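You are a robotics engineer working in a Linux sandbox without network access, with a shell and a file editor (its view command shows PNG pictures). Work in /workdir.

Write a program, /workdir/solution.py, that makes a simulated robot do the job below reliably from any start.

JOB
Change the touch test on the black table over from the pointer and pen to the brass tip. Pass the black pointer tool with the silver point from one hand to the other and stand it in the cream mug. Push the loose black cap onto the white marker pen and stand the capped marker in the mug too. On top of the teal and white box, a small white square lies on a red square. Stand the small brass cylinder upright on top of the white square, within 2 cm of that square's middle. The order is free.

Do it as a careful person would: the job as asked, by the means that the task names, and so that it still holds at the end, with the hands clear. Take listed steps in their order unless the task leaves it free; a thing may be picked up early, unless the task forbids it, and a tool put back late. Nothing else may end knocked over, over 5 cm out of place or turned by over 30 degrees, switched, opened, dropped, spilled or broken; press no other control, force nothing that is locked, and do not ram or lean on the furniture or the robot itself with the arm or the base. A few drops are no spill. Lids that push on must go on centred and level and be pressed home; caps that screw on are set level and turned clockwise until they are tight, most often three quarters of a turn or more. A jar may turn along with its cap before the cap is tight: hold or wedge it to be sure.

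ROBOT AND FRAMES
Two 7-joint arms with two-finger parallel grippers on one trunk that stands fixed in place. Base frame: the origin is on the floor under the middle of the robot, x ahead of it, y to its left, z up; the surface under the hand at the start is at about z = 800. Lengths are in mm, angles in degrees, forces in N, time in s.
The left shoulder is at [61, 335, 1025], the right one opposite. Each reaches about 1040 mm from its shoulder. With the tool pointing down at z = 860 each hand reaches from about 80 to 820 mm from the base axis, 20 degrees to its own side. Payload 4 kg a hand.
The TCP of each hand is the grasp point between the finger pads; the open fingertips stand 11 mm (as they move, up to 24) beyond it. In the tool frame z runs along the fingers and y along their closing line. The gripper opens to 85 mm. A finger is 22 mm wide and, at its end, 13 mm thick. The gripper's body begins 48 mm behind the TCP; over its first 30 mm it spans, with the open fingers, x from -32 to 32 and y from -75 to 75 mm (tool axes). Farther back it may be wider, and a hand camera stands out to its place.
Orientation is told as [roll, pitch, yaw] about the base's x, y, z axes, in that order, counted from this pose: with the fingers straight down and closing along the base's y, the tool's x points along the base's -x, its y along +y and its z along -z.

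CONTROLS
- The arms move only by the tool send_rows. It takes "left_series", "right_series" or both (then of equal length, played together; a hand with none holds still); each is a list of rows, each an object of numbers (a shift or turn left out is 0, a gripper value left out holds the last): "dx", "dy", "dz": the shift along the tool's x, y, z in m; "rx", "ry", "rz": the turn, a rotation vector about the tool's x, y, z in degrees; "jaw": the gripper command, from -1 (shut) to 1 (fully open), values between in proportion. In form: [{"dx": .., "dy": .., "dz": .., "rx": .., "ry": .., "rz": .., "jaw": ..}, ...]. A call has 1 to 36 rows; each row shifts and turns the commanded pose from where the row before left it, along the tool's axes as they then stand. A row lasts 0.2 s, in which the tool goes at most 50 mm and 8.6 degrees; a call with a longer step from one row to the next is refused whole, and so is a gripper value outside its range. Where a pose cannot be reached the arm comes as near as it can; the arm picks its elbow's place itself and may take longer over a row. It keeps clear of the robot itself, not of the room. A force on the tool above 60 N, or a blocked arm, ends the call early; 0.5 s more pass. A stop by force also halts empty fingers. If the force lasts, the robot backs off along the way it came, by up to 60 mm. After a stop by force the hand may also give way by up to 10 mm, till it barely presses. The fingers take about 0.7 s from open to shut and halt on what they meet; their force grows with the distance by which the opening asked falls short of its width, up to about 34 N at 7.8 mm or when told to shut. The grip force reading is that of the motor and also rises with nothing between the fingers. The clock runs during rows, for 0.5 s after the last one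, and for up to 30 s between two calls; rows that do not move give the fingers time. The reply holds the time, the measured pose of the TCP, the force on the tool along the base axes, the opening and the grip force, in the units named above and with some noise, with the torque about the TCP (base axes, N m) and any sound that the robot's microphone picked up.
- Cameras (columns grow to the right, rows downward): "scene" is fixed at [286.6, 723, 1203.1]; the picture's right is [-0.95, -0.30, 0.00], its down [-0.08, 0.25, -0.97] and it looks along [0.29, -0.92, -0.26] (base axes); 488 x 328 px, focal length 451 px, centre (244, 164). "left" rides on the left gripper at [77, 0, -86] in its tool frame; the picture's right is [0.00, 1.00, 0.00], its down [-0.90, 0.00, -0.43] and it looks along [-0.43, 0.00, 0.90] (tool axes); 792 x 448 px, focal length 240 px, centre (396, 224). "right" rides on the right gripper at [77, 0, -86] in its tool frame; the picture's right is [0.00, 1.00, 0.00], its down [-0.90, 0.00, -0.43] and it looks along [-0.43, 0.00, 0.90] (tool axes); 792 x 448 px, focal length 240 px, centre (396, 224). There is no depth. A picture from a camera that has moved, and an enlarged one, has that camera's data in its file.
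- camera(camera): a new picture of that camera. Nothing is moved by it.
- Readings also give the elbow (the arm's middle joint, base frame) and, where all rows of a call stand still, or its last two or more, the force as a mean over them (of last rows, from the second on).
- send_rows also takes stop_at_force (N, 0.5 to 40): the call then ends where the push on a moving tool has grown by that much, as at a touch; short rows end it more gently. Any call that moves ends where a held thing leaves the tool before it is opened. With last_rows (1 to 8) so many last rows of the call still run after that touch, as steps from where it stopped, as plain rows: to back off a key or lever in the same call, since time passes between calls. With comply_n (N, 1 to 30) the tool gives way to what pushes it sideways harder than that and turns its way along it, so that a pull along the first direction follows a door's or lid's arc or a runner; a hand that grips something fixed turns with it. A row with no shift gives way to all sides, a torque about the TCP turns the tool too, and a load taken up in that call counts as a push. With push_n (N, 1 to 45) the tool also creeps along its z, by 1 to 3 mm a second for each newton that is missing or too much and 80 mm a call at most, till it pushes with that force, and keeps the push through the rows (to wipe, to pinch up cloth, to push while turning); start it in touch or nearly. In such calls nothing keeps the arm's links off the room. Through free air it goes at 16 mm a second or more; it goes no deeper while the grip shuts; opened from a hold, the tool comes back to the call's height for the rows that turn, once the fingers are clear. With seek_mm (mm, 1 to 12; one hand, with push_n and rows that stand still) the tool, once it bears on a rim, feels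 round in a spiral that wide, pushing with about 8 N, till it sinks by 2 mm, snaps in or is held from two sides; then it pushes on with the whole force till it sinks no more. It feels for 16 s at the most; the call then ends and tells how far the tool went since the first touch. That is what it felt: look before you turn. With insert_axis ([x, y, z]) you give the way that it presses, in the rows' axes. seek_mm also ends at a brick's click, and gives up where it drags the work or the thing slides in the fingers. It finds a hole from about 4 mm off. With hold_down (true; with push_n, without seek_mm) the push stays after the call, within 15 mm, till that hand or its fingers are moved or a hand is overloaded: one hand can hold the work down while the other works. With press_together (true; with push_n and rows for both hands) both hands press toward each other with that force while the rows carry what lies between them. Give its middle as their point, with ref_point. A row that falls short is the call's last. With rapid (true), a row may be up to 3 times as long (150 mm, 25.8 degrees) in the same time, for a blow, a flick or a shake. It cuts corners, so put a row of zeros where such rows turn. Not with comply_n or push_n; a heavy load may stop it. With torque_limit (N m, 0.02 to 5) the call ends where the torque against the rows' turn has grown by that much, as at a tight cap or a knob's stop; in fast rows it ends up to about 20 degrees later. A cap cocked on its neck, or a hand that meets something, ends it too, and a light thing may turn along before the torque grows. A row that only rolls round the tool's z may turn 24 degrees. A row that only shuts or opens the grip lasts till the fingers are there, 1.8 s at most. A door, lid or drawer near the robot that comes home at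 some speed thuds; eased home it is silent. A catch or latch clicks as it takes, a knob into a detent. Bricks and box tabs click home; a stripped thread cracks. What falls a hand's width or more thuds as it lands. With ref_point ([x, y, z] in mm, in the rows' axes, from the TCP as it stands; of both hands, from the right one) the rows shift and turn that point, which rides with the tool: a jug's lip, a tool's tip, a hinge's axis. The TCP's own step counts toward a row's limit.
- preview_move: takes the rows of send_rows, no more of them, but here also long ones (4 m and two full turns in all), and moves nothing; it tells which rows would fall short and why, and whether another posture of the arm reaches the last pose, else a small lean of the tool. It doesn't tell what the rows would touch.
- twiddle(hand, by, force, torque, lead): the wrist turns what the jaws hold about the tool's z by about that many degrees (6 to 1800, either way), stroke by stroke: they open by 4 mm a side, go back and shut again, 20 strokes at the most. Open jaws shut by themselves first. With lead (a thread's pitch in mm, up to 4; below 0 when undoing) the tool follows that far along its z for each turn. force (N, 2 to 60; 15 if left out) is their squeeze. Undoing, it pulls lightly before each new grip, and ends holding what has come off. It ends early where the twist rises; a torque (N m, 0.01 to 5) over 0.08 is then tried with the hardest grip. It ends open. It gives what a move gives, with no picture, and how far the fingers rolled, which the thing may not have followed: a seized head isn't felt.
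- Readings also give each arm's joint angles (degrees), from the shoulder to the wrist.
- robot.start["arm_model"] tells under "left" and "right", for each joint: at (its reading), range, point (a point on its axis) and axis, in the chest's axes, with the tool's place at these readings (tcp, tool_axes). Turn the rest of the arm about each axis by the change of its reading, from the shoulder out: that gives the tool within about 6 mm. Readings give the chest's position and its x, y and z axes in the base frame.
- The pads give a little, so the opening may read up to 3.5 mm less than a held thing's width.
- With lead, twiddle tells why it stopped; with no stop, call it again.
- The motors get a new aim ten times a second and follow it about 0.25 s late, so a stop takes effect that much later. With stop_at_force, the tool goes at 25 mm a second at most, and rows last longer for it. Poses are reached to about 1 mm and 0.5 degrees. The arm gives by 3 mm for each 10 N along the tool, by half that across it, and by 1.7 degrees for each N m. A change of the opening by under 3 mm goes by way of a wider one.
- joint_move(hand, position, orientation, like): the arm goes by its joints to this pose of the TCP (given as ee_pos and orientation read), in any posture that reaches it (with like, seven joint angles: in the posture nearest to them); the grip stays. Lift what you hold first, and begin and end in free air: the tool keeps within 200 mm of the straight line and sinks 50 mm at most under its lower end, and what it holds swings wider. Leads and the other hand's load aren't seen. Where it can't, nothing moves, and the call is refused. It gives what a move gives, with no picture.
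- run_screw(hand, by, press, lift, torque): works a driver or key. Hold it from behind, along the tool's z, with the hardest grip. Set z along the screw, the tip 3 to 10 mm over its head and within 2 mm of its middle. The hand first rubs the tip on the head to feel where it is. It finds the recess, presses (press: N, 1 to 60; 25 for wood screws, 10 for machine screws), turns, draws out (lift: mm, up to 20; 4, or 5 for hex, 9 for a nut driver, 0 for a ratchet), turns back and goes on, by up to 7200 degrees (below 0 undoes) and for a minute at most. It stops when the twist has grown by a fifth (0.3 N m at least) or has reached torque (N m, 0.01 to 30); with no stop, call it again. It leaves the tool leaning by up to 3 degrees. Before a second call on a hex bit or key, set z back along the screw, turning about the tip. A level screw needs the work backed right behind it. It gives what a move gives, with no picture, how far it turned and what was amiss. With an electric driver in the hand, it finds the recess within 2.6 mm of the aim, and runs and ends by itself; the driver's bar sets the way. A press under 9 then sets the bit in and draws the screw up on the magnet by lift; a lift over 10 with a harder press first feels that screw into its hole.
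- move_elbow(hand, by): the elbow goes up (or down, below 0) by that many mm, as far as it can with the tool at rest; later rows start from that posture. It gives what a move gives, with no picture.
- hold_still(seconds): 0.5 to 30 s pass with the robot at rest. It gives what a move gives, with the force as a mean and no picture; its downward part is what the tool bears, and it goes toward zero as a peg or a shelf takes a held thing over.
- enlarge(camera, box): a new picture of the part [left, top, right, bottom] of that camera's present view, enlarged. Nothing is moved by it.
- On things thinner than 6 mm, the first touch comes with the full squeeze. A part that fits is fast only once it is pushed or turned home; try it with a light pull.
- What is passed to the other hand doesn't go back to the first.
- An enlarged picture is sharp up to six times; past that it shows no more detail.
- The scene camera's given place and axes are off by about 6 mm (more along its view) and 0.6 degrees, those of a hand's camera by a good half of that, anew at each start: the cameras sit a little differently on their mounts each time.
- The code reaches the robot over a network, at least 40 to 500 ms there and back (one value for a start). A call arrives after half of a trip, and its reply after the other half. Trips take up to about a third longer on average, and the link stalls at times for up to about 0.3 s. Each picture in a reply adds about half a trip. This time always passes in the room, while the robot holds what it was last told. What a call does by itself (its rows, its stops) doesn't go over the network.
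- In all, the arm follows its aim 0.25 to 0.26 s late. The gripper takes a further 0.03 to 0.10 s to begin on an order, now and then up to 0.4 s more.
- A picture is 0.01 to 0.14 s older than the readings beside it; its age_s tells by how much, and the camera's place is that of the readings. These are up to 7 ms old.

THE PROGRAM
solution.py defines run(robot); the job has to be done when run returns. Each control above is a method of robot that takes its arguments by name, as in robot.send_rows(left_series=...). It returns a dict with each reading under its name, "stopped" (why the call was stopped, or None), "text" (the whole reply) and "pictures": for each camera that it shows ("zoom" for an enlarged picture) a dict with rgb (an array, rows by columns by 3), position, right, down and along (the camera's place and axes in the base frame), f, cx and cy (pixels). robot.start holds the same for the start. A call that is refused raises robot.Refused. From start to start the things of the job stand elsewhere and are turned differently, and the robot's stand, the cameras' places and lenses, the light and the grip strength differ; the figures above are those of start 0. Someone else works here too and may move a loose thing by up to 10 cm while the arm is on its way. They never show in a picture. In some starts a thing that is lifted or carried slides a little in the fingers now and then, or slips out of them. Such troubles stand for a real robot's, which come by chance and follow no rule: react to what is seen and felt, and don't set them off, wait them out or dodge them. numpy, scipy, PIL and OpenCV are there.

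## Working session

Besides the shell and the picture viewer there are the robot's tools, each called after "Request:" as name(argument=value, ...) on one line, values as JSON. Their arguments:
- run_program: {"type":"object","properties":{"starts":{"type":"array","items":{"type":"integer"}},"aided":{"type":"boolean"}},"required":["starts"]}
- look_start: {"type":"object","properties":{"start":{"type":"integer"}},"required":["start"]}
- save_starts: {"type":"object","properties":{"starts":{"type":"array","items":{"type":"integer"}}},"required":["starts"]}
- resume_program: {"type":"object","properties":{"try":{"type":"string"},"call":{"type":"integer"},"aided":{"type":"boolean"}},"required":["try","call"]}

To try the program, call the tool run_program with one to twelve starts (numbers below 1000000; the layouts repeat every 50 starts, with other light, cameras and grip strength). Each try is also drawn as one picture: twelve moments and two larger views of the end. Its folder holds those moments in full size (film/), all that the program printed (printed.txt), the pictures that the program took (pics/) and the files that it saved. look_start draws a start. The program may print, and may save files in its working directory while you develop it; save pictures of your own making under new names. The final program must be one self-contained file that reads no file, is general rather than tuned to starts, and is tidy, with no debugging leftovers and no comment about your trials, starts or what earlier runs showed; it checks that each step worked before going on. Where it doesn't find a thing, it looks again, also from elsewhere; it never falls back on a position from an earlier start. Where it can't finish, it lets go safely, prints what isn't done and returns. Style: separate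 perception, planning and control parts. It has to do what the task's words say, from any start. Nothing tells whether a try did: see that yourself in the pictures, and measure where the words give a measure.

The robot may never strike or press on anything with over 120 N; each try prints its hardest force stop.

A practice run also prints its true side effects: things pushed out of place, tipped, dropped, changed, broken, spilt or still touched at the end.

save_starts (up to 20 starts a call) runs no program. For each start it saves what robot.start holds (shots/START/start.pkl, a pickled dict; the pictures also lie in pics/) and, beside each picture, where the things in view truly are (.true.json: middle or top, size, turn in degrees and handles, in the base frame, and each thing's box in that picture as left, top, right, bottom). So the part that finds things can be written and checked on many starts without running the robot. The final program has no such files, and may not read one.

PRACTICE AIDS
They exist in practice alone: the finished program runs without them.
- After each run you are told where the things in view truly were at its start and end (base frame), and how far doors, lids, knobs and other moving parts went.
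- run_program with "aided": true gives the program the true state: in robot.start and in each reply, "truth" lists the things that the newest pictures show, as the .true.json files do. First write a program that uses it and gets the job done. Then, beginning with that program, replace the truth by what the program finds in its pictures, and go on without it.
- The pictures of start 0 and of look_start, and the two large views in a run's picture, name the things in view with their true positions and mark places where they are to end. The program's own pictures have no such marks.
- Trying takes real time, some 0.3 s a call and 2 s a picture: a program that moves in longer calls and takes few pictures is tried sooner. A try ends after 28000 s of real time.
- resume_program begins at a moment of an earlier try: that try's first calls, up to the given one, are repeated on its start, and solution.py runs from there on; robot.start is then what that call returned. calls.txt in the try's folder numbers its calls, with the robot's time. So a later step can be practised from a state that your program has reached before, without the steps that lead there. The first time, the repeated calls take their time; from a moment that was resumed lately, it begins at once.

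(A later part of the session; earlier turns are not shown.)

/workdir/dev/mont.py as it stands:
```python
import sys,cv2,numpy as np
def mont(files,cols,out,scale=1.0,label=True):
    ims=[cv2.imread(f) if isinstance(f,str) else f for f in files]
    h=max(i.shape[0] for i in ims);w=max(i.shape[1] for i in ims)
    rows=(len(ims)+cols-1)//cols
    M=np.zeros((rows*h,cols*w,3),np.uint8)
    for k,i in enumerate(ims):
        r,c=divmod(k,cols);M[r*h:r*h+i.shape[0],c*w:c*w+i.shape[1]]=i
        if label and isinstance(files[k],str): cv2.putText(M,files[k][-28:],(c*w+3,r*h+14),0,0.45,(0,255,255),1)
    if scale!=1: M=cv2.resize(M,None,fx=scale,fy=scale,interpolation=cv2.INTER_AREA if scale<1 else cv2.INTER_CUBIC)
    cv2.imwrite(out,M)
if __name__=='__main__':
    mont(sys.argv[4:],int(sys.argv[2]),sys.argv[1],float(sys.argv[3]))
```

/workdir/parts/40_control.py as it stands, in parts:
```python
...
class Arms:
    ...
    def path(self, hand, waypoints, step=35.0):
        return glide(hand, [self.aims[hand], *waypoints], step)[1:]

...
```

View /tmp/m.png

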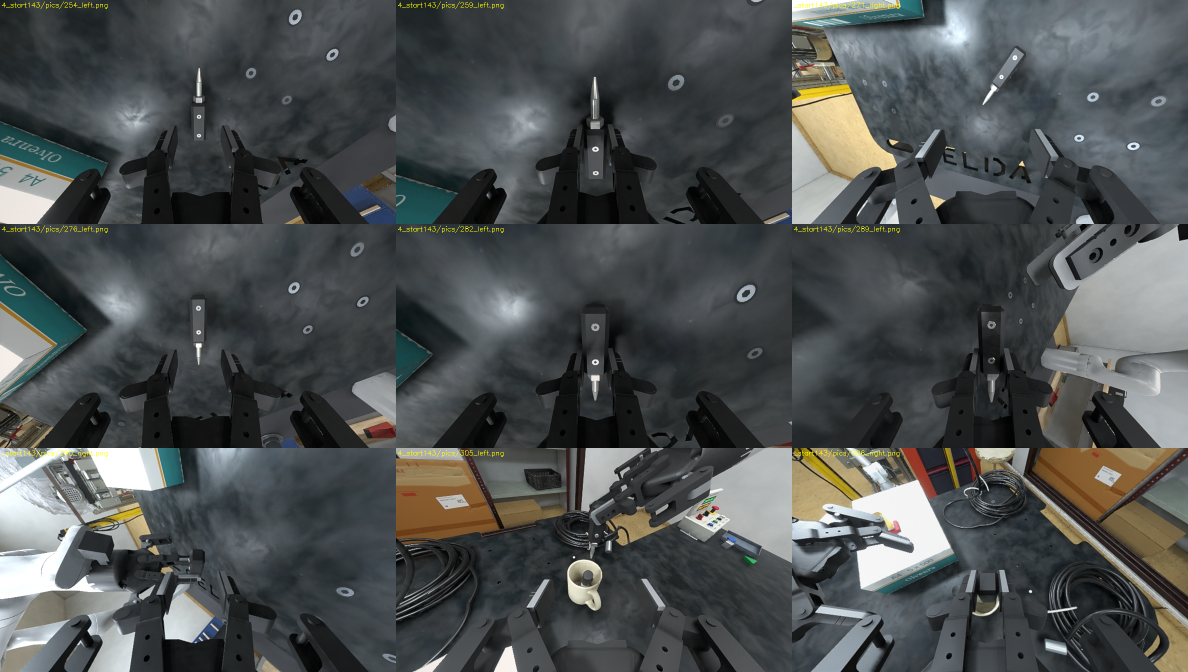

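Request:
run_program(starts=[144,145,146,147,148,149,200,201,202,203,204,205])

```text
start 144: the program ran to its end; ended at 321 s after 188 calls; force stops 0; side effects: none; picture: runs/045_start144/film.png
truly, at the start (base frame, mm): black pointer tool middle [964.0, 16.0, 811.0], turned 152.0 degrees; mug middle [731.0, -158.0, 847.0], turned 29.0 degrees; white marker pen middle [622.0, -36.0, 808.0], turned -2.0 degrees; brass test cylinder middle [456.0, 26.0, 820.0], turned -114.0 degrees; white square middle [690.0, 290.0, 894.0], turned 0.0 degrees; black marker cap middle [499.0, -80.0, 821.0], turned 0.0 degrees; red test square middle [690.0, 290.0, 886.0], turned 0.0 degrees; lamp head middle [698.0, 385.0, 1375.0], turned to 0.0 degrees (shut -25.0, open 25.0); teal and white box middle [703.0, 317.0, 840.0], turned -1.0 degrees
truly, at the end (base frame, mm): black pointer tool middle [732.0, -164.0, 865.0], turned -156.0 degrees; mug middle [731.0, -158.0, 847.0], turned 29.0 degrees; white marker pen middle [693.0, -166.0, 871.0], turned 46.0 degrees; brass test cylinder middle [691.0, 294.0, 917.0], turned -113.0 degrees; white square middle [690.0, 290.0, 894.0], turned 0.0 degrees; red test square middle [690.0, 290.0, 886.0], turned 0.0 degrees; black marker cap middle [680.0, -168.0, 927.0], turned 27.0 degrees; teal and white box middle [703.0, 317.0, 840.0], turned -1.0 degrees; lamp swivel foot middle [708.0, 528.0, 890.0], turned to 0.0 degrees (shut -60.0, open 60.0); lower lamp arm middle [648.0, 613.0, 1084.0], turned to 0.0 degrees (shut -20.0, open 20.0); camera lead middle [878.0, 289.0, 1028.0]
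truly, parts that move: lamp head turns from -25 (shut) to 25 (open) degrees: 0 at the start, 0 to 0 on the way, 0 at the end; lamp swivel foot turns from -60 (shut) to 60 (open) degrees: 0 at the start, 0 to 0 on the way, 0 at the end; lower lamp arm turns from -20 (shut) to 20 (open) degrees: 0 at the start, 0 to 0 on the way, 0 at the end; upper lamp arm turns from -25 (shut) to 25 (open) degrees: 0 at the start, 0 to 0 on the way, 0 at the end
Done.

start 145: the program ran to its end; ended at 489 s after 273 calls; force stops 0; side effects: none; picture: runs/045_start145/film.png
truly, at the start (base frame, mm): black pointer tool middle [932.0, 63.0, 811.0], turned -91.0 degrees; mug middle [701.0, -151.0, 847.0], turned -20.0 degrees; white marker pen middle [572.0, -36.0, 808.0], turned -2.0 degrees; brass test cylinder middle [458.0, 154.0, 820.0], turned 135.0 degrees; white square middle [640.0, 290.0, 894.0], turned 0.0 degrees; black marker cap middle [449.0, -80.0, 821.0], turned 0.0 degrees; lamp head middle [648.0, 385.0, 1375.0], turned to 0.0 degrees (shut -25.0, open 25.0)
truly, at the end (base frame, mm): black pointer tool middle [683.0, -163.0, 866.0], turned 88.0 degrees; mug middle [701.0, -151.0, 847.0], turned -20.0 degrees; white marker pen middle [672.0, -129.0, 871.0], turned 27.0 degrees; brass test cylinder middle [641.0, 292.0, 917.0], turned 124.0 degrees; white square middle [640.0, 290.0, 894.0], turned 0.0 degrees; red test square middle [640.0, 290.0, 886.0], turned 0.0 degrees; teal and white box middle [653.0, 317.0, 840.0], turned -1.0 degrees; black marker cap middle [663.0, -116.0, 926.0], turned -1.0 degrees; lamp swivel foot middle [658.0, 528.0, 890.0], turned to 0.0 degrees (shut -60.0, open 60.0); lower lamp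 arm middle [598.0, 613.0, 1084.0], turned to 0.0 degrees (shut -20.0, open 20.0); camera lead middle [828.0, 289.0, 1028.0]
truly, parts that move: lamp head turns from -25 (shut) to 25 (open) degrees: 0 at the start, 0 to 0 on the way, 0 at the end; lower lamp arm turns from -20 (shut) to 20 (open) degrees: 0 at the start, 0 to 0 on the way, 0 at the end; lamp swivel foot turns from -60 (shut) to 60 (open) degrees: 0 at the start, 0 to 0 on the way, 0 at the end; upper lamp arm turns from -25 (shut) to 25 (open) degrees: 0 at the start, 0 to 0 on the way, 0 at the end
Trouble: the left hand did not get through: stopped in row 5 (left hand): the held thing left the tool; the commanded pose is now the measured one
Trouble: the left hand did not get through: stopped in row 19 (left hand): the held thing left the tool; the commanded pose is now the measured one
Trouble: the left hand did not get through: stopped in row 9 (left hand): the held thing left the tool; the commanded pose is now the measured one
Trouble: the fingers did not close properly on the marker
Trouble: the right hand did not get through: stopped in row 22 (right hand): the held thing left the tool; the commanded pose is now the measured one
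Done.

start 146: the program ran to its end; ended at 299 s after 193 calls; force stops 0; side effects: none; picture: runs/045_start146/film.png
truly, at the start (base frame, mm): black pointer tool middle [918.0, 55.0, 811.0], turned 142.0 degrees; mug middle [545.0, -233.0, 847.0], turned 167.0 degrees; white marker pen middle [572.0, -86.0, 808.0], turned -2.0 degrees; brass test cylinder middle [655.0, -103.0, 820.0], turned 116.0 degrees; white square middle [640.0, 240.0, 894.0], turned 0.0 degrees; red test square middle [640.0, 240.0, 886.0], turned 0.0 degrees; teal and white box middle [653.0, 267.0, 840.0], turned -1.0 degrees; black marker cap middle [449.0, -130.0, 821.0], turned 0.0 degrees; lamp head middle [648.0, 335.0, 1375.0], turned to 0.0 degrees (shut -25.0, open 25.0); camera lead middle [828.0, 239.0, 1028.0]; lower lamp arm middle [598.0, 563.0, 1084.0], turned to 0.0 degrees (shut -20.0, open 20.0); lamp swivel foot middle [658.0, 478.0, 890.0], turned to 0.0 degrees (shut -60.0, open 60.0)
truly, at the end (base frame, mm): black pointer tool middle [471.0, -286.0, 859.0], turned 173.0 degrees; mug middle [456.0, -279.0, 847.0], turned 168.0 degrees; white marker pen middle [462.0, -305.0, 871.0], turned 3.0 degrees; brass test cylinder middle [641.0, 241.0, 917.0], turned 123.0 degrees; white square middle [640.0, 240.0, 894.0], turned 0.0 degrees; black marker cap middle [461.0, -305.0, 928.0], turned -32.0 degrees; red test square middle [640.0, 240.0, 886.0], turned 0.0 degrees; teal and white box middle [653.0, 267.0, 840.0], turned -1.0 degrees; lamp swivel foot middle [658.0, 478.0, 890.0], turned to 0.0 degrees (shut -60.0, open 60.0); lower lamp arm middle [598.0, 563.0, 1084.0], turned to 0.0 degrees (shut -20.0, open 20.0); camera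 lead middle [828.0, 239.0, 1028.0]; upper lamp arm middle [593.0, 569.0, 1245.0], turned to 0.0 degrees (shut -25.0, open 25.0)
truly, parts that move: lamp head turns from -25 (shut) to 25 (open) degrees: 0 at the start, 0 to 0 on the way, 0 at the end; lower lamp arm turns from -20 (shut) to 20 (open) degrees: 0 at the start, 0 to 0 on the way, 0 at the end; lamp swivel foot turns from -60 (shut) to 60 (open) degrees: 0 at the start, 0 to 0 on the way, 0 at the end; upper lamp arm turns from -25 (shut) to 25 (open) degrees: 0 at the start, 0 to 0 on the way, 0 at the end
Done.

start 147: the program ran to its end; ended at 400 s after 213 calls; force stops 0; side effects: none; picture: runs/045_start147/film.png
truly, at the start (base frame, mm): black pointer tool middle [815.0, -19.0, 811.0], turned -50.0 degrees; mug middle [690.0, -1.0, 847.0], turned -74.0 degrees; white marker pen middle [572.0, -86.0, 808.0], turned -2.0 degrees; brass test cylinder middle [533.0, 40.0, 820.0], turned -89.0 degrees; white square middle [640.0, 240.0, 894.0], turned 0.0 degrees; red test square middle [640.0, 240.0, 886.0], turned 0.0 degrees; lamp head middle [648.0, 335.0, 1375.0], turned to 0.0 degrees (shut -25.0, open 25.0); teal and white box middle [653.0, 267.0, 840.0], turned -1.0 degrees; black marker cap middle [449.0, -130.0, 821.0], turned 0.0 degrees; lower lamp arm middle [598.0, 563.0, 1084.0], turned to 0.0 degrees (shut -20.0, open 20.0); camera lead middle [828.0, 239.0, 1028.0]; upper lamp arm middle [593.0, 569.0, 1245.0], turned to 0.0 degrees (shut -25.0, open 25.0); lamp swivel foot middle [658.0, 478.0, 890.0], turned to 0.0 degrees (shut -60.0, open 60.0)
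truly, at the end (base frame, mm): black pointer tool middle [620.0, 41.0, 865.0], turned -144.0 degrees; mug middle [611.0, 16.0, 847.0], turned -74.0 degrees; white marker pen middle [587.0, 24.0, 871.0], turned 75.0 degrees; brass test cylinder middle [640.0, 241.0, 917.0], turned -82.0 degrees; white square middle [640.0, 241.0, 894.0], turned 0.0 degrees; red test square middle [640.0, 240.0, 886.0], turned 0.0 degrees; teal and white box middle [653.0, 267.0, 840.0], turned -1.0 degrees; lamp swivel foot middle [658.0, 478.0, 890.0], turned to 0.0 degrees (shut -60.0, open 60.0); black marker cap middle [573.0, 18.0, 926.0], turned 40.0 degrees; lower lamp arm middle [598.0, 563.0, 1084.0], turned to 0.0 degrees (shut -20.0, open 20.0); camera lead middle [828.0, 239.0, 1028.0]; upper lamp arm middle [593.0, 569.0, 1245.0], turned to 0.0 degrees (shut -25.0, open 25.0)
truly, parts that move: lamp head turns from -25 (shut) to 25 (open) degrees: 0 at the start, 0 to 0 on the way, 0 at the end; lower lamp arm turns from -20 (shut) to 20 (open) degrees: 0 at the start, 0 to 0 on the way, 0 at the end; upper lamp arm turns from -25 (shut) to 25 (open) degrees: 0 at the start, 0 to 0 on the way, 0 at the end; lamp swivel foot turns from -60 (shut) to 60 (open) degrees: 0 at the start, 0 to 0 on the way, 0 at the end
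Done.

start 148: the program ran to its end; ended at 321 s after 207 calls; force stops 0; side effects: none; picture: runs/045_start148/film.png
truly, at the start (base frame, mm): black pointer tool middle [756.0, -5.0, 811.0], turned -123.0 degrees; mug middle [657.0, -247.0, 847.0], turned -163.0 degrees; white marker pen middle [572.0, -86.0, 808.0], turned -2.0 degrees; brass test cylinder middle [526.0, -42.0, 820.0], turned 99.0 degrees; white square middle [640.0, 240.0, 894.0], turned 0.0 degrees; black marker cap middle [449.0, -130.0, 821.0], turned 0.0 degrees; red test square middle [640.0, 240.0, 886.0], turned 0.0 degrees; lamp head middle [648.0, 335.0, 1375.0], turned to 0.0 degrees (shut -25.0, open 25.0)
truly, at the end (base frame, mm): black pointer tool middle [661.0, -232.0, 865.0], turned -21.0 degrees; mug middle [657.0, -247.0, 847.0], turned -163.0 degrees; white marker pen middle [691.0, -231.0, 871.0], turned -12.0 degrees; brass test cylinder middle [641.0, 242.0, 917.0], turned 99.0 degrees; white square middle [640.0, 240.0, 894.0], turned 0.0 degrees; red test square middle [640.0, 240.0, 886.0], turned 0.0 degrees; teal and white box middle [653.0, 267.0, 840.0], turned -1.0 degrees; black marker cap middle [690.0, -232.0, 928.0], turned 18.0 degrees; lamp swivel foot middle [658.0, 478.0, 890.0], turned to 0.0 degrees (shut -60.0, open 60.0); lower lamp arm middle [598.0, 563.0, 1084.0], turned to 0.0 degrees (shut -20.0, open 20.0); camera lead middle [828.0, 239.0, 1028.0]; upper lamp arm middle [593.0, 569.0, 1245.0], turned to 0.0 degrees (shut -25.0, open 25.0)
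truly, parts that move: lamp head turns from -25 (shut) to 25 (open) degrees: 0 at the start, 0 to 0 on the way, 0 at the end; lamp swivel foot turns from -60 (shut) to 60 (open) degrees: 0 at the start, 0 to 0 on the way, 0 at the end; lower lamp arm turns from -20 (shut) to 20 (open) degrees: 0 at the start, 0 to 0 on the way, 0 at the end; upper lamp arm turns from -25 (shut) to 25 (open) degrees: 0 at the start, 0 to 0 on the way, 0 at the end
Trouble: the fingers did not close properly on the marker
Done.

start 149: the program ran to its end; ended at 328 s after 225 calls; force stops 0; side effects: none; picture: runs/045_start149/film.png
truly, at the start (base frame, mm): black pointer tool middle [481.0, -44.0, 811.0], turned -178.0 degrees; mug middle [540.0, -290.0, 847.0], turned 163.0 degrees; white marker pen middle [572.0, -136.0, 808.0], turned -2.0 degrees; brass test cylinder middle [485.0, -186.0, 820.0], turned -85.0 degrees; white square middle [640.0, 190.0, 894.0], turned 0.0 degrees; red test square middle [640.0, 190.0, 886.0], turned 0.0 degrees; black marker cap middle [449.0, -180.0, 821.0], turned 0.0 degrees; lamp head middle [648.0, 285.0, 1375.0], turned to 0.0 degrees (shut -25.0, open 25.0); teal and white box middle [653.0, 217.0, 840.0], turned -1.0 degrees; camera lead middle [828.0, 189.0, 1028.0]
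truly, at the end (base frame, mm): black pointer tool middle [550.0, -280.0, 865.0], turned -43.0 degrees; mug middle [540.0, -290.0, 847.0], turned 163.0 degrees; white marker pen middle [551.0, -312.0, 871.0], turned 19.0 degrees; brass test cylinder middle [640.0, 189.0, 917.0], turned -80.0 degrees; white square middle [641.0, 190.0, 894.0], turned 0.0 degrees; black marker cap middle [550.0, -312.0, 928.0], turned -2.0 degrees; red test square middle [640.0, 190.0, 886.0], turned 0.0 degrees; teal and white box middle [653.0, 217.0, 840.0], turned -1.0 degrees; lamp swivel foot middle [658.0, 428.0, 890.0], turned to 0.0 degrees (shut -60.0, open 60.0); lower lamp arm middle [598.0, 513.0, 1084.0], turned to 0.0 degrees (shut -20.0, open 20.0); camera lead middle [828.0, 189.0, 1028.0]
truly, parts that move: lamp head turns from -25 (shut) to 25 (open) degrees: 0 at the start, 0 to 0 on the way, 0 at the end; lamp swivel foot turns from -60 (shut) to 60 (open) degrees: 0 at the start, 0 to 0 on the way, 0 at the end; lower lamp arm turns from -20 (shut) to 20 (open) degrees: 0 at the start, 0 to 0 on the way, 0 at the end; upper lamp arm turns from -25 (shut) to 25 (open) degrees: 0 at the start, 0 to 0 on the way, 0 at the end
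Trouble: the brass cylinder slipped out of the fingers
Trouble: the fingers did not close properly on the pointer
Trouble: the pointer is no longer where it was
Done.

start 200: the program ran to its end; ended at 300 s after 188 calls; force stops 0; side effects: none; picture: runs/045_start200/film.png
truly, at the start (base frame, mm): black pointer tool middle [770.0, -274.0, 811.0], turned -89.0 degrees; mug middle [674.0, -322.0, 847.0], turned -173.0 degrees; white marker pen middle [622.0, -136.0, 808.0], turned -2.0 degrees; brass test cylinder middle [556.0, 130.0, 820.0], turned 112.0 degrees; white square middle [690.0, 190.0, 894.0], turned 0.0 degrees; black marker cap middle [499.0, -180.0, 821.0], turned 0.0 degrees; red test square middle [690.0, 190.0, 886.0], turned 0.0 degrees; teal and white box middle [703.0, 217.0, 840.0], turned -1.0 degrees; lamp head middle [698.0, 285.0, 1375.0], turned to 0.0 degrees (shut -25.0, open 25.0)
truly, at the end (base frame, mm): black pointer tool middle [679.0, -313.0, 865.0], turned -38.0 degrees; mug middle [674.0, -322.0, 847.0], turned -173.0 degrees; white marker pen middle [699.0, -305.0, 872.0], turned 29.0 degrees; brass test cylinder middle [691.0, 191.0, 917.0], turned 112.0 degrees; white square middle [690.0, 190.0, 894.0], turned 0.0 degrees; black marker cap middle [698.0, -305.0, 929.0], turned 8.0 degrees; red test square middle [690.0, 190.0, 886.0], turned 0.0 degrees; teal and white box middle [703.0, 217.0, 840.0], turned -1.0 degrees; lamp swivel foot middle [708.0, 428.0, 890.0], turned to 0.0 degrees (shut -60.0, open 60.0); lower lamp arm middle [648.0, 513.0, 1084.0], turned to 0.0 degrees (shut -20.0, open 20.0); upper lamp arm middle [643.0, 519.0, 1245.0], turned to 0.0 degrees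 (shut -25.0, open 25.0); camera lead middle [878.0, 189.0, 1028.0]
truly, parts that move: lamp head turns from -25 (shut) to 25 (open) degrees: 0 at the start, 0 to 0 on the way, 0 at the end; lower lamp arm turns from -20 (shut) to 20 (open) degrees: 0 at the start, 0 to 0 on the way, 0 at the end; lamp swivel foot turns from -60 (shut) to 60 (open) degrees: 0 at the start, 0 to 0 on the way, 0 at the end; upper lamp arm turns from -25 (shut) to 25 (open) degrees: 0 at the start, 0 to 0 on the way, 0 at the end
Done.

start 201: the program ran to its end; ended at 331 s after 199 calls; force stops 0; side effects: none; picture: runs/045_start201/film.png
truly, at the start (base frame, mm): black pointer tool middle [943.0, 80.0, 811.0], turned 108.0 degrees; mug middle [581.0, -302.0, 847.0], turned -143.0 degrees; white marker pen middle [622.0, -86.0, 808.0], turned -2.0 degrees; brass test cylinder middle [780.0, -66.0, 820.0], turned -16.0 degrees; white square middle [690.0, 240.0, 894.0], turned 0.0 degrees; black marker cap middle [499.0, -130.0, 821.0], turned 0.0 degrees
truly, at the end (base frame, mm): black pointer tool middle [633.0, -238.0, 865.0], turned -158.0 degrees; mug middle [605.0, -254.0, 847.0], turned -144.0 degrees; white marker pen middle [603.0, -239.0, 871.0], turned 53.0 degrees; brass test cylinder middle [690.0, 239.0, 917.0], turned -17.0 degrees; white square middle [691.0, 240.0, 894.0], turned 0.0 degrees; black marker cap middle [602.0, -239.0, 928.0], turned 18.0 degrees; red test square middle [690.0, 240.0, 886.0], turned 0.0 degrees; teal and white box middle [703.0, 267.0, 840.0], turned -1.0 degrees; lamp swivel foot middle [708.0, 478.0, 890.0], turned to 0.0 degrees (shut -60.0, open 60.0); lower lamp arm middle [648.0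, 563.0, 1084.0], turned to 0.0 degrees (shut -20.0, open 20.0); camera lead middle [878.0, 239.0, 1028.0]; upper lamp arm middle [643.0, 569.0, 1245.0], turned to 0.0 degrees (shut -25.0, open 25.0)
truly, parts that move: lamp swivel foot turns from -60 (shut) to 60 (open) degrees: 0 at the start, 0 to 0 on the way, 0 at the end; lower lamp arm turns from -20 (shut) to 20 (open) degrees: 0 at the start, 0 to 0 on the way, 0 at the end; lamp head turns from -25 (shut) to 25 (open) degrees: 0 at the start, 0 to 0 on the way, 0 at the end; upper lamp arm turns from -25 (shut) to 25 (open) degrees: 0 at the start, 0 to 0 on the way, 0 at the end
Done.

start 202: the program ran to its end; ended at 355 s after 184 calls; force stops 0; side effects: none; picture: runs/045_start202/film.png
truly, at the start (base frame, mm): black pointer tool middle [850.0, -12.0, 811.0], turned 68.0 degrees; mug middle [722.0, -83.0, 847.0], turned -174.0 degrees; white marker pen middle [572.0, -136.0, 808.0], turned -2.0 degrees; brass test cylinder middle [497.0, 126.0, 820.0], turned 133.0 degrees; white square middle [640.0, 190.0, 894.0], turned 0.0 degrees; black marker cap middle [449.0, -180.0, 821.0], turned 0.0 degrees; lamp head middle [648.0, 285.0, 1375.0], turned to 0.0 degrees (shut -25.0, open 25.0); red test square middle [640.0, 190.0, 886.0], turned 0.0 degrees; teal and white box middle [653.0, 217.0, 840.0], turned -1.0 degrees
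truly, at the end (base frame, mm): black pointer tool middle [726.0, -82.0, 864.0], turned -19.0 degrees; mug middle [722.0, -83.0, 847.0], turned -174.0 degrees; white marker pen middle [747.0, -71.0, 872.0], turned 61.0 degrees; brass test cylinder middle [641.0, 191.0, 917.0], turned 133.0 degrees; white square middle [640.0, 190.0, 894.0], turned 0.0 degrees; red test square middle [640.0, 190.0, 886.0], turned 0.0 degrees; teal and white box middle [653.0, 217.0, 840.0], turned -1.0 degrees; lamp swivel foot middle [658.0, 428.0, 890.0], turned to 0.0 degrees (shut -60.0, open 60.0); lower lamp arm middle [598.0, 513.0, 1084.0], turned to 0.0 degrees (shut -20.0, open 20.0); black marker cap middle [747.0, -71.0, 929.0], turned 45.0 degrees; camera lead middle [828.0, 189.0, 1028.0]; upper lamp arm middle [593.0, 519.0, 1245.0], turned to 0.0 degrees (shut -25.0, open 25.0)
truly, parts that move: lamp head turns from -25 (shut) to 25 (open) degrees: 0 at the start, 0 to 0 on the way, 0 at the end; lamp swivel foot turns from -60 (shut) to 60 (open) degrees: 0 at the start, 0 to 0 on the way, 0 at the end; lower lamp arm turns from -20 (shut) to 20 (open) degrees: 0 at the start, 0 to 0 on the way, 0 at the end; upper lamp arm turns from -25 (shut) to 25 (open) degrees: 0 at the start, 0 to 0 on the way, 0 at the end
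Done.

start 203: the program ran to its end; ended at 302 s after 182 calls; force stops 0; side effects: none; picture: runs/045_start203/film.png
truly, at the start (base frame, mm): black pointer tool middle [868.0, -35.0, 811.0], turned 28.0 degrees; mug middle [643.0, -187.0, 847.0], turned 88.0 degrees; white marker pen middle [572.0, -86.0, 808.0], turned -2.0 degrees; brass test cylinder middle [505.0, -74.0, 820.0], turned 128.0 degrees; white square middle [640.0, 240.0, 894.0], turned 0.0 degrees; red test square middle [640.0, 240.0, 886.0], turned 0.0 degrees; lamp head middle [648.0, 335.0, 1375.0], turned to 0.0 degrees (shut -25.0, open 25.0); teal and white box middle [653.0, 267.0, 840.0], turned -1.0 degrees; black marker cap middle [449.0, -130.0, 821.0], turned 0.0 degrees; camera lead middle [828.0, 239.0, 1028.0]; lower lamp arm middle [598.0, 563.0, 1084.0], turned to 0.0 degrees (shut -20.0, open 20.0)
truly, at the end (base frame, mm): black pointer tool middle [633.0, -193.0, 865.0], turned -38.0 degrees; mug middle [643.0, -187.0, 847.0], turned 88.0 degrees; white marker pen middle [633.0, -220.0, 871.0], turned 37.0 degrees; brass test cylinder middle [639.0, 244.0, 917.0], turned 155.0 degrees; white square middle [640.0, 240.0, 894.0], turned 0.0 degrees; black marker cap middle [632.0, -220.0, 928.0], turned -1.0 degrees; red test square middle [640.0, 240.0, 886.0], turned 0.0 degrees; teal and white box middle [653.0, 267.0, 840.0], turned -1.0 degrees; lamp swivel foot middle [658.0, 478.0, 890.0], turned to 0.0 degrees (shut -60.0, open 60.0); lower lamp arm middle [598.0, 563.0, 1084.0], turned to 0.0 degrees (shut -20.0, open 20.0); camera lead middle [828.0, 239.0, 1028.0]
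truly, parts that move: lamp head turns from -25 (shut) to 25 (open) degrees: 0 at the start, 0 to 0 on the way, 0 at the end; lower lamp arm turns from -20 (shut) to 20 (open) degrees: 0 at the start, 0 to 0 on the way, 0 at the end; lamp swivel foot turns from -60 (shut) to 60 (open) degrees: 0 at the start, 0 to 0 on the way, 0 at the end; upper lamp arm turns from -25 (shut) to 25 (open) degrees: 0 at the start, 0 to 0 on the way, 0 at the end
Done.

start 204: the program ran to its end; ended at 368 s after 195 calls; force stops 0; side effects: none; picture: runs/045_start204/film.png
truly, at the start (base frame, mm): black pointer tool middle [840.0, 108.0, 811.0], turned -122.0 degrees; mug middle [627.0, -197.0, 847.0], turned -57.0 degrees; white marker pen middle [572.0, -36.0, 808.0], turned -2.0 degrees; brass test cylinder middle [667.0, 96.0, 820.0], turned -145.0 degrees; white square middle [640.0, 290.0, 894.0], turned 0.0 degrees; red test square middle [640.0, 290.0, 886.0], turned 0.0 degrees; black marker cap middle [449.0, -80.0, 821.0], turned 0.0 degrees; lamp head middle [648.0, 385.0, 1375.0], turned to 0.0 degrees (shut -25.0, open 25.0); teal and white box middle [653.0, 317.0, 840.0], turned -1.0 degrees; lower lamp arm middle [598.0, 613.0, 1084.0], turned to 0.0 degrees (shut -20.0, open 20.0); upper lamp arm middle [593.0, 619.0, 1245.0], turned to 0.0 degrees (shut -25.0, open 25.0)
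truly, at the end (base frame, mm): black pointer tool middle [604.0, -170.0, 865.0], turned -10.0 degrees; mug middle [627.0, -197.0, 847.0], turned -57.0 degrees; white marker pen middle [628.0, -177.0, 871.0], turned 48.0 degrees; brass test cylinder middle [641.0, 291.0, 917.0], turned -145.0 degrees; white square middle [640.0, 290.0, 894.0], turned 0.0 degrees; red test square middle [640.0, 290.0, 886.0], turned 0.0 degrees; black marker cap middle [627.0, -177.0, 928.0], turned -1.0 degrees; teal and white box middle [653.0, 317.0, 840.0], turned -1.0 degrees; lamp swivel foot middle [658.0, 528.0, 890.0], turned to 0.0 degrees (shut -60.0, open 60.0); lower lamp arm middle [598.0, 613.0, 1084.0], turned to 0.0 degrees (shut -20.0, open 20.0); camera lead middle [828.0, 289.0, 1028.0]
truly, parts that move: lamp head turns from -25 (shut) to 25 (open) degrees: 0 at the start, 0 to 0 on the way, 0 at the end; lower lamp arm turns from -20 (shut) to 20 (open) degrees: 0 at the start, 0 to 0 on the way, 0 at the end; upper lamp arm turns from -25 (shut) to 25 (open) degrees: 0 at the start, 0 to 0 on the way, 0 at the end; lamp swivel foot turns from -60 (shut) to 60 (open) degrees: 0 at the start, 0 to 0 on the way, 0 at the end
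Done.

start 205: the program ran to its end; ended at 317 s after 200 calls; force stops 0; side effects: none; picture: runs/045_start205/film.png
truly, at the start (base frame, mm): black pointer tool middle [506.0, -45.0, 811.0], turned 74.0 degrees; mug middle [582.0, -223.0, 847.0], turned -94.0 degrees; white marker pen middle [572.0, -36.0, 808.0], turned -2.0 degrees; brass test cylinder middle [639.0, 58.0, 820.0], turned 85.0 degrees; white square middle [640.0, 290.0, 894.0], turned 0.0 degrees; black marker cap middle [449.0, -80.0, 821.0], turned 0.0 degrees; red test square middle [640.0, 290.0, 886.0], turned 0.0 degrees; teal and white box middle [653.0, 317.0, 840.0], turned -1.0 degrees; lamp head middle [648.0, 385.0, 1375.0], turned to 0.0 degrees (shut -25.0, open 25.0); camera lead middle [828.0, 289.0, 1028.0]
truly, at the end (base frame, mm): black pointer tool middle [572.0, -194.0, 865.0], turned -39.0 degrees; mug middle [582.0, -223.0, 847.0], turned -94.0 degrees; white marker pen middle [603.0, -197.0, 871.0], turned 47.0 degrees; brass test cylinder middle [639.0, 293.0, 917.0], turned 82.0 degrees; white square middle [640.0, 290.0, 894.0], turned 0.0 degrees; black marker cap middle [611.0, -189.0, 927.0], turned 0.0 degrees; red test square middle [640.0, 290.0, 886.0], turned 0.0 degrees; teal and white box middle [653.0, 317.0, 840.0], turned -1.0 degrees; lamp swivel foot middle [658.0, 528.0, 890.0], turned to 0.0 degrees (shut -60.0, open 60.0); lower lamp arm middle [598.0, 613.0, 1084.0], turned to 0.0 degrees (shut -20.0, open 20.0); camera lead middle [828.0, 289.0, 1028.0]
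truly, parts that move: lamp head turns from -25 (shut) to 25 (open) degrees: 0 at the start, 0 to 0 on the way, 0 at the end; lamp swivel foot turns from -60 (shut) to 60 (open) degrees: 0 at the start, 0 to 0 on the way, 0 at the end; lower lamp arm turns from -20 (shut) to 20 (open) degrees: 0 at the start, 0 to 0 on the way, 0 at the end; upper lamp arm turns from -25 (shut) to 25 (open) degrees: 0 at the start, 0 to 0 on the way, 0 at the end
Done.
```

```bash
cd /workdir && python3 - <<'EOF'
import glob,sys,cv2,numpy as np
sys.path.insert(0,'dev')
from mont import mont
ims=[]
for s in (146,147,201):
    ims.append(cv2.imread(f'runs/045_start{s}/film.png')[:400])
cv2.imwrite('/tmp/m.png',np.vstack(ims))
fs=[sorted(glob.glob(d+'/pics/*_zoom.png'))[-2] for d in sorted(glob.glob('runs/045_start*'))]
mont(fs,4,'/tmp/m2.png',0.35)
EOF
```

```text
(no output)
```

View /tmp/m.png

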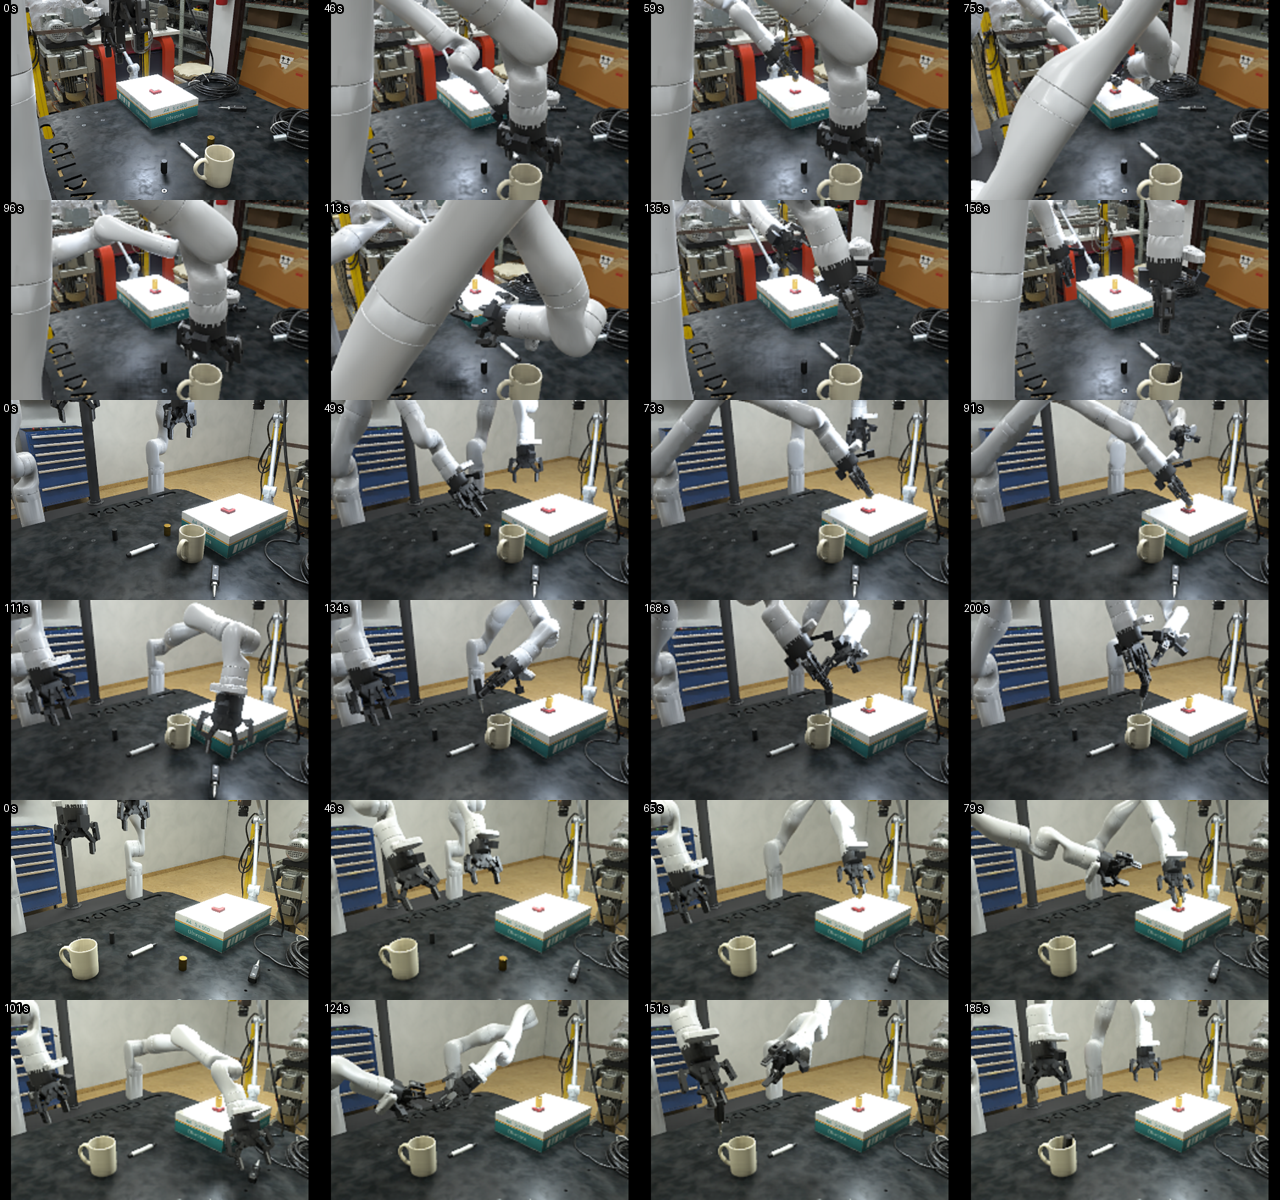

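View /tmp/m2.png

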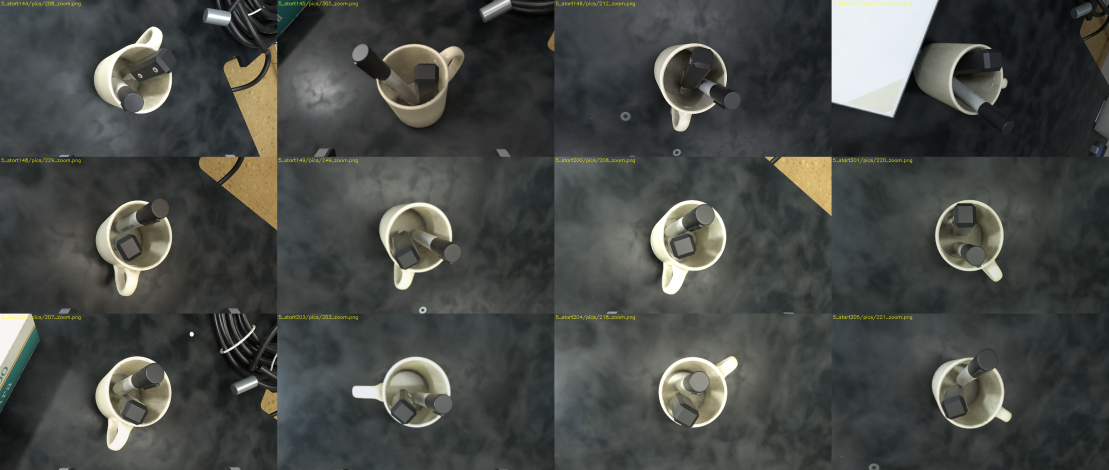

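```bash
cd /workdir && for d in runs/043_start190 runs/044_start143 runs/045_start205; do cmp solution.py $d/solution.py && echo same; done; python3 -m pyflakes solution.py; grep -nE "open\(|pickle|truth|_log|imwrite|np\.load|print\(|TODO|start [0-9]" solution.py; head -30 solution.py; echo; echo "slips:"; grep -lE "slipped|left the tool" runs/04[345]_*/printed.txt | wc -l; echo "missed grasps:"; grep -l "did not close" runs/04[345]_*/printed.txt | wc -l; echo "done:"; grep -lx "Done." runs/04[345]_*/printed.txt | wc -l
```

```text
same
same
same
2339:            print("Trouble:", trouble)
2375:        print("Not done: " + "; ".join(missing) if missing else "Done.")
"""Change the touch test over from pointer and pen to the brass tip.

The brass cylinder is stood on the white square, the pointer is passed from hand to hand
and stood in the mug, and the marker is capped between the two hands and stood in the mug.

The file has five parts: geometry, perception, planning, control and the job itself.
Lengths are in mm and angles in degrees; poses are 4 x 4 matrices in the base frame.
"""
import contextlib
import copy
import functools
import heapq
import itertools
from dataclasses import dataclass

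import cv2
import numpy as np
from scipy import fft, signal
from scipy.optimize import least_squares
from scipy.spatial.transform import Rotation

# ======================================================================================
# Geometry
# ======================================================================================

HANDS = ("left", "right")
OTHER = {"left": "right", "right": "left"}
SIDE = {"left": 1.0, "right": -1.0}
X, Y, Z = np.eye(3)
TABLE_Z = 800.0

slips:
7
missed grasps:
8
done:
36
python3.13: No module named pyflakes
```

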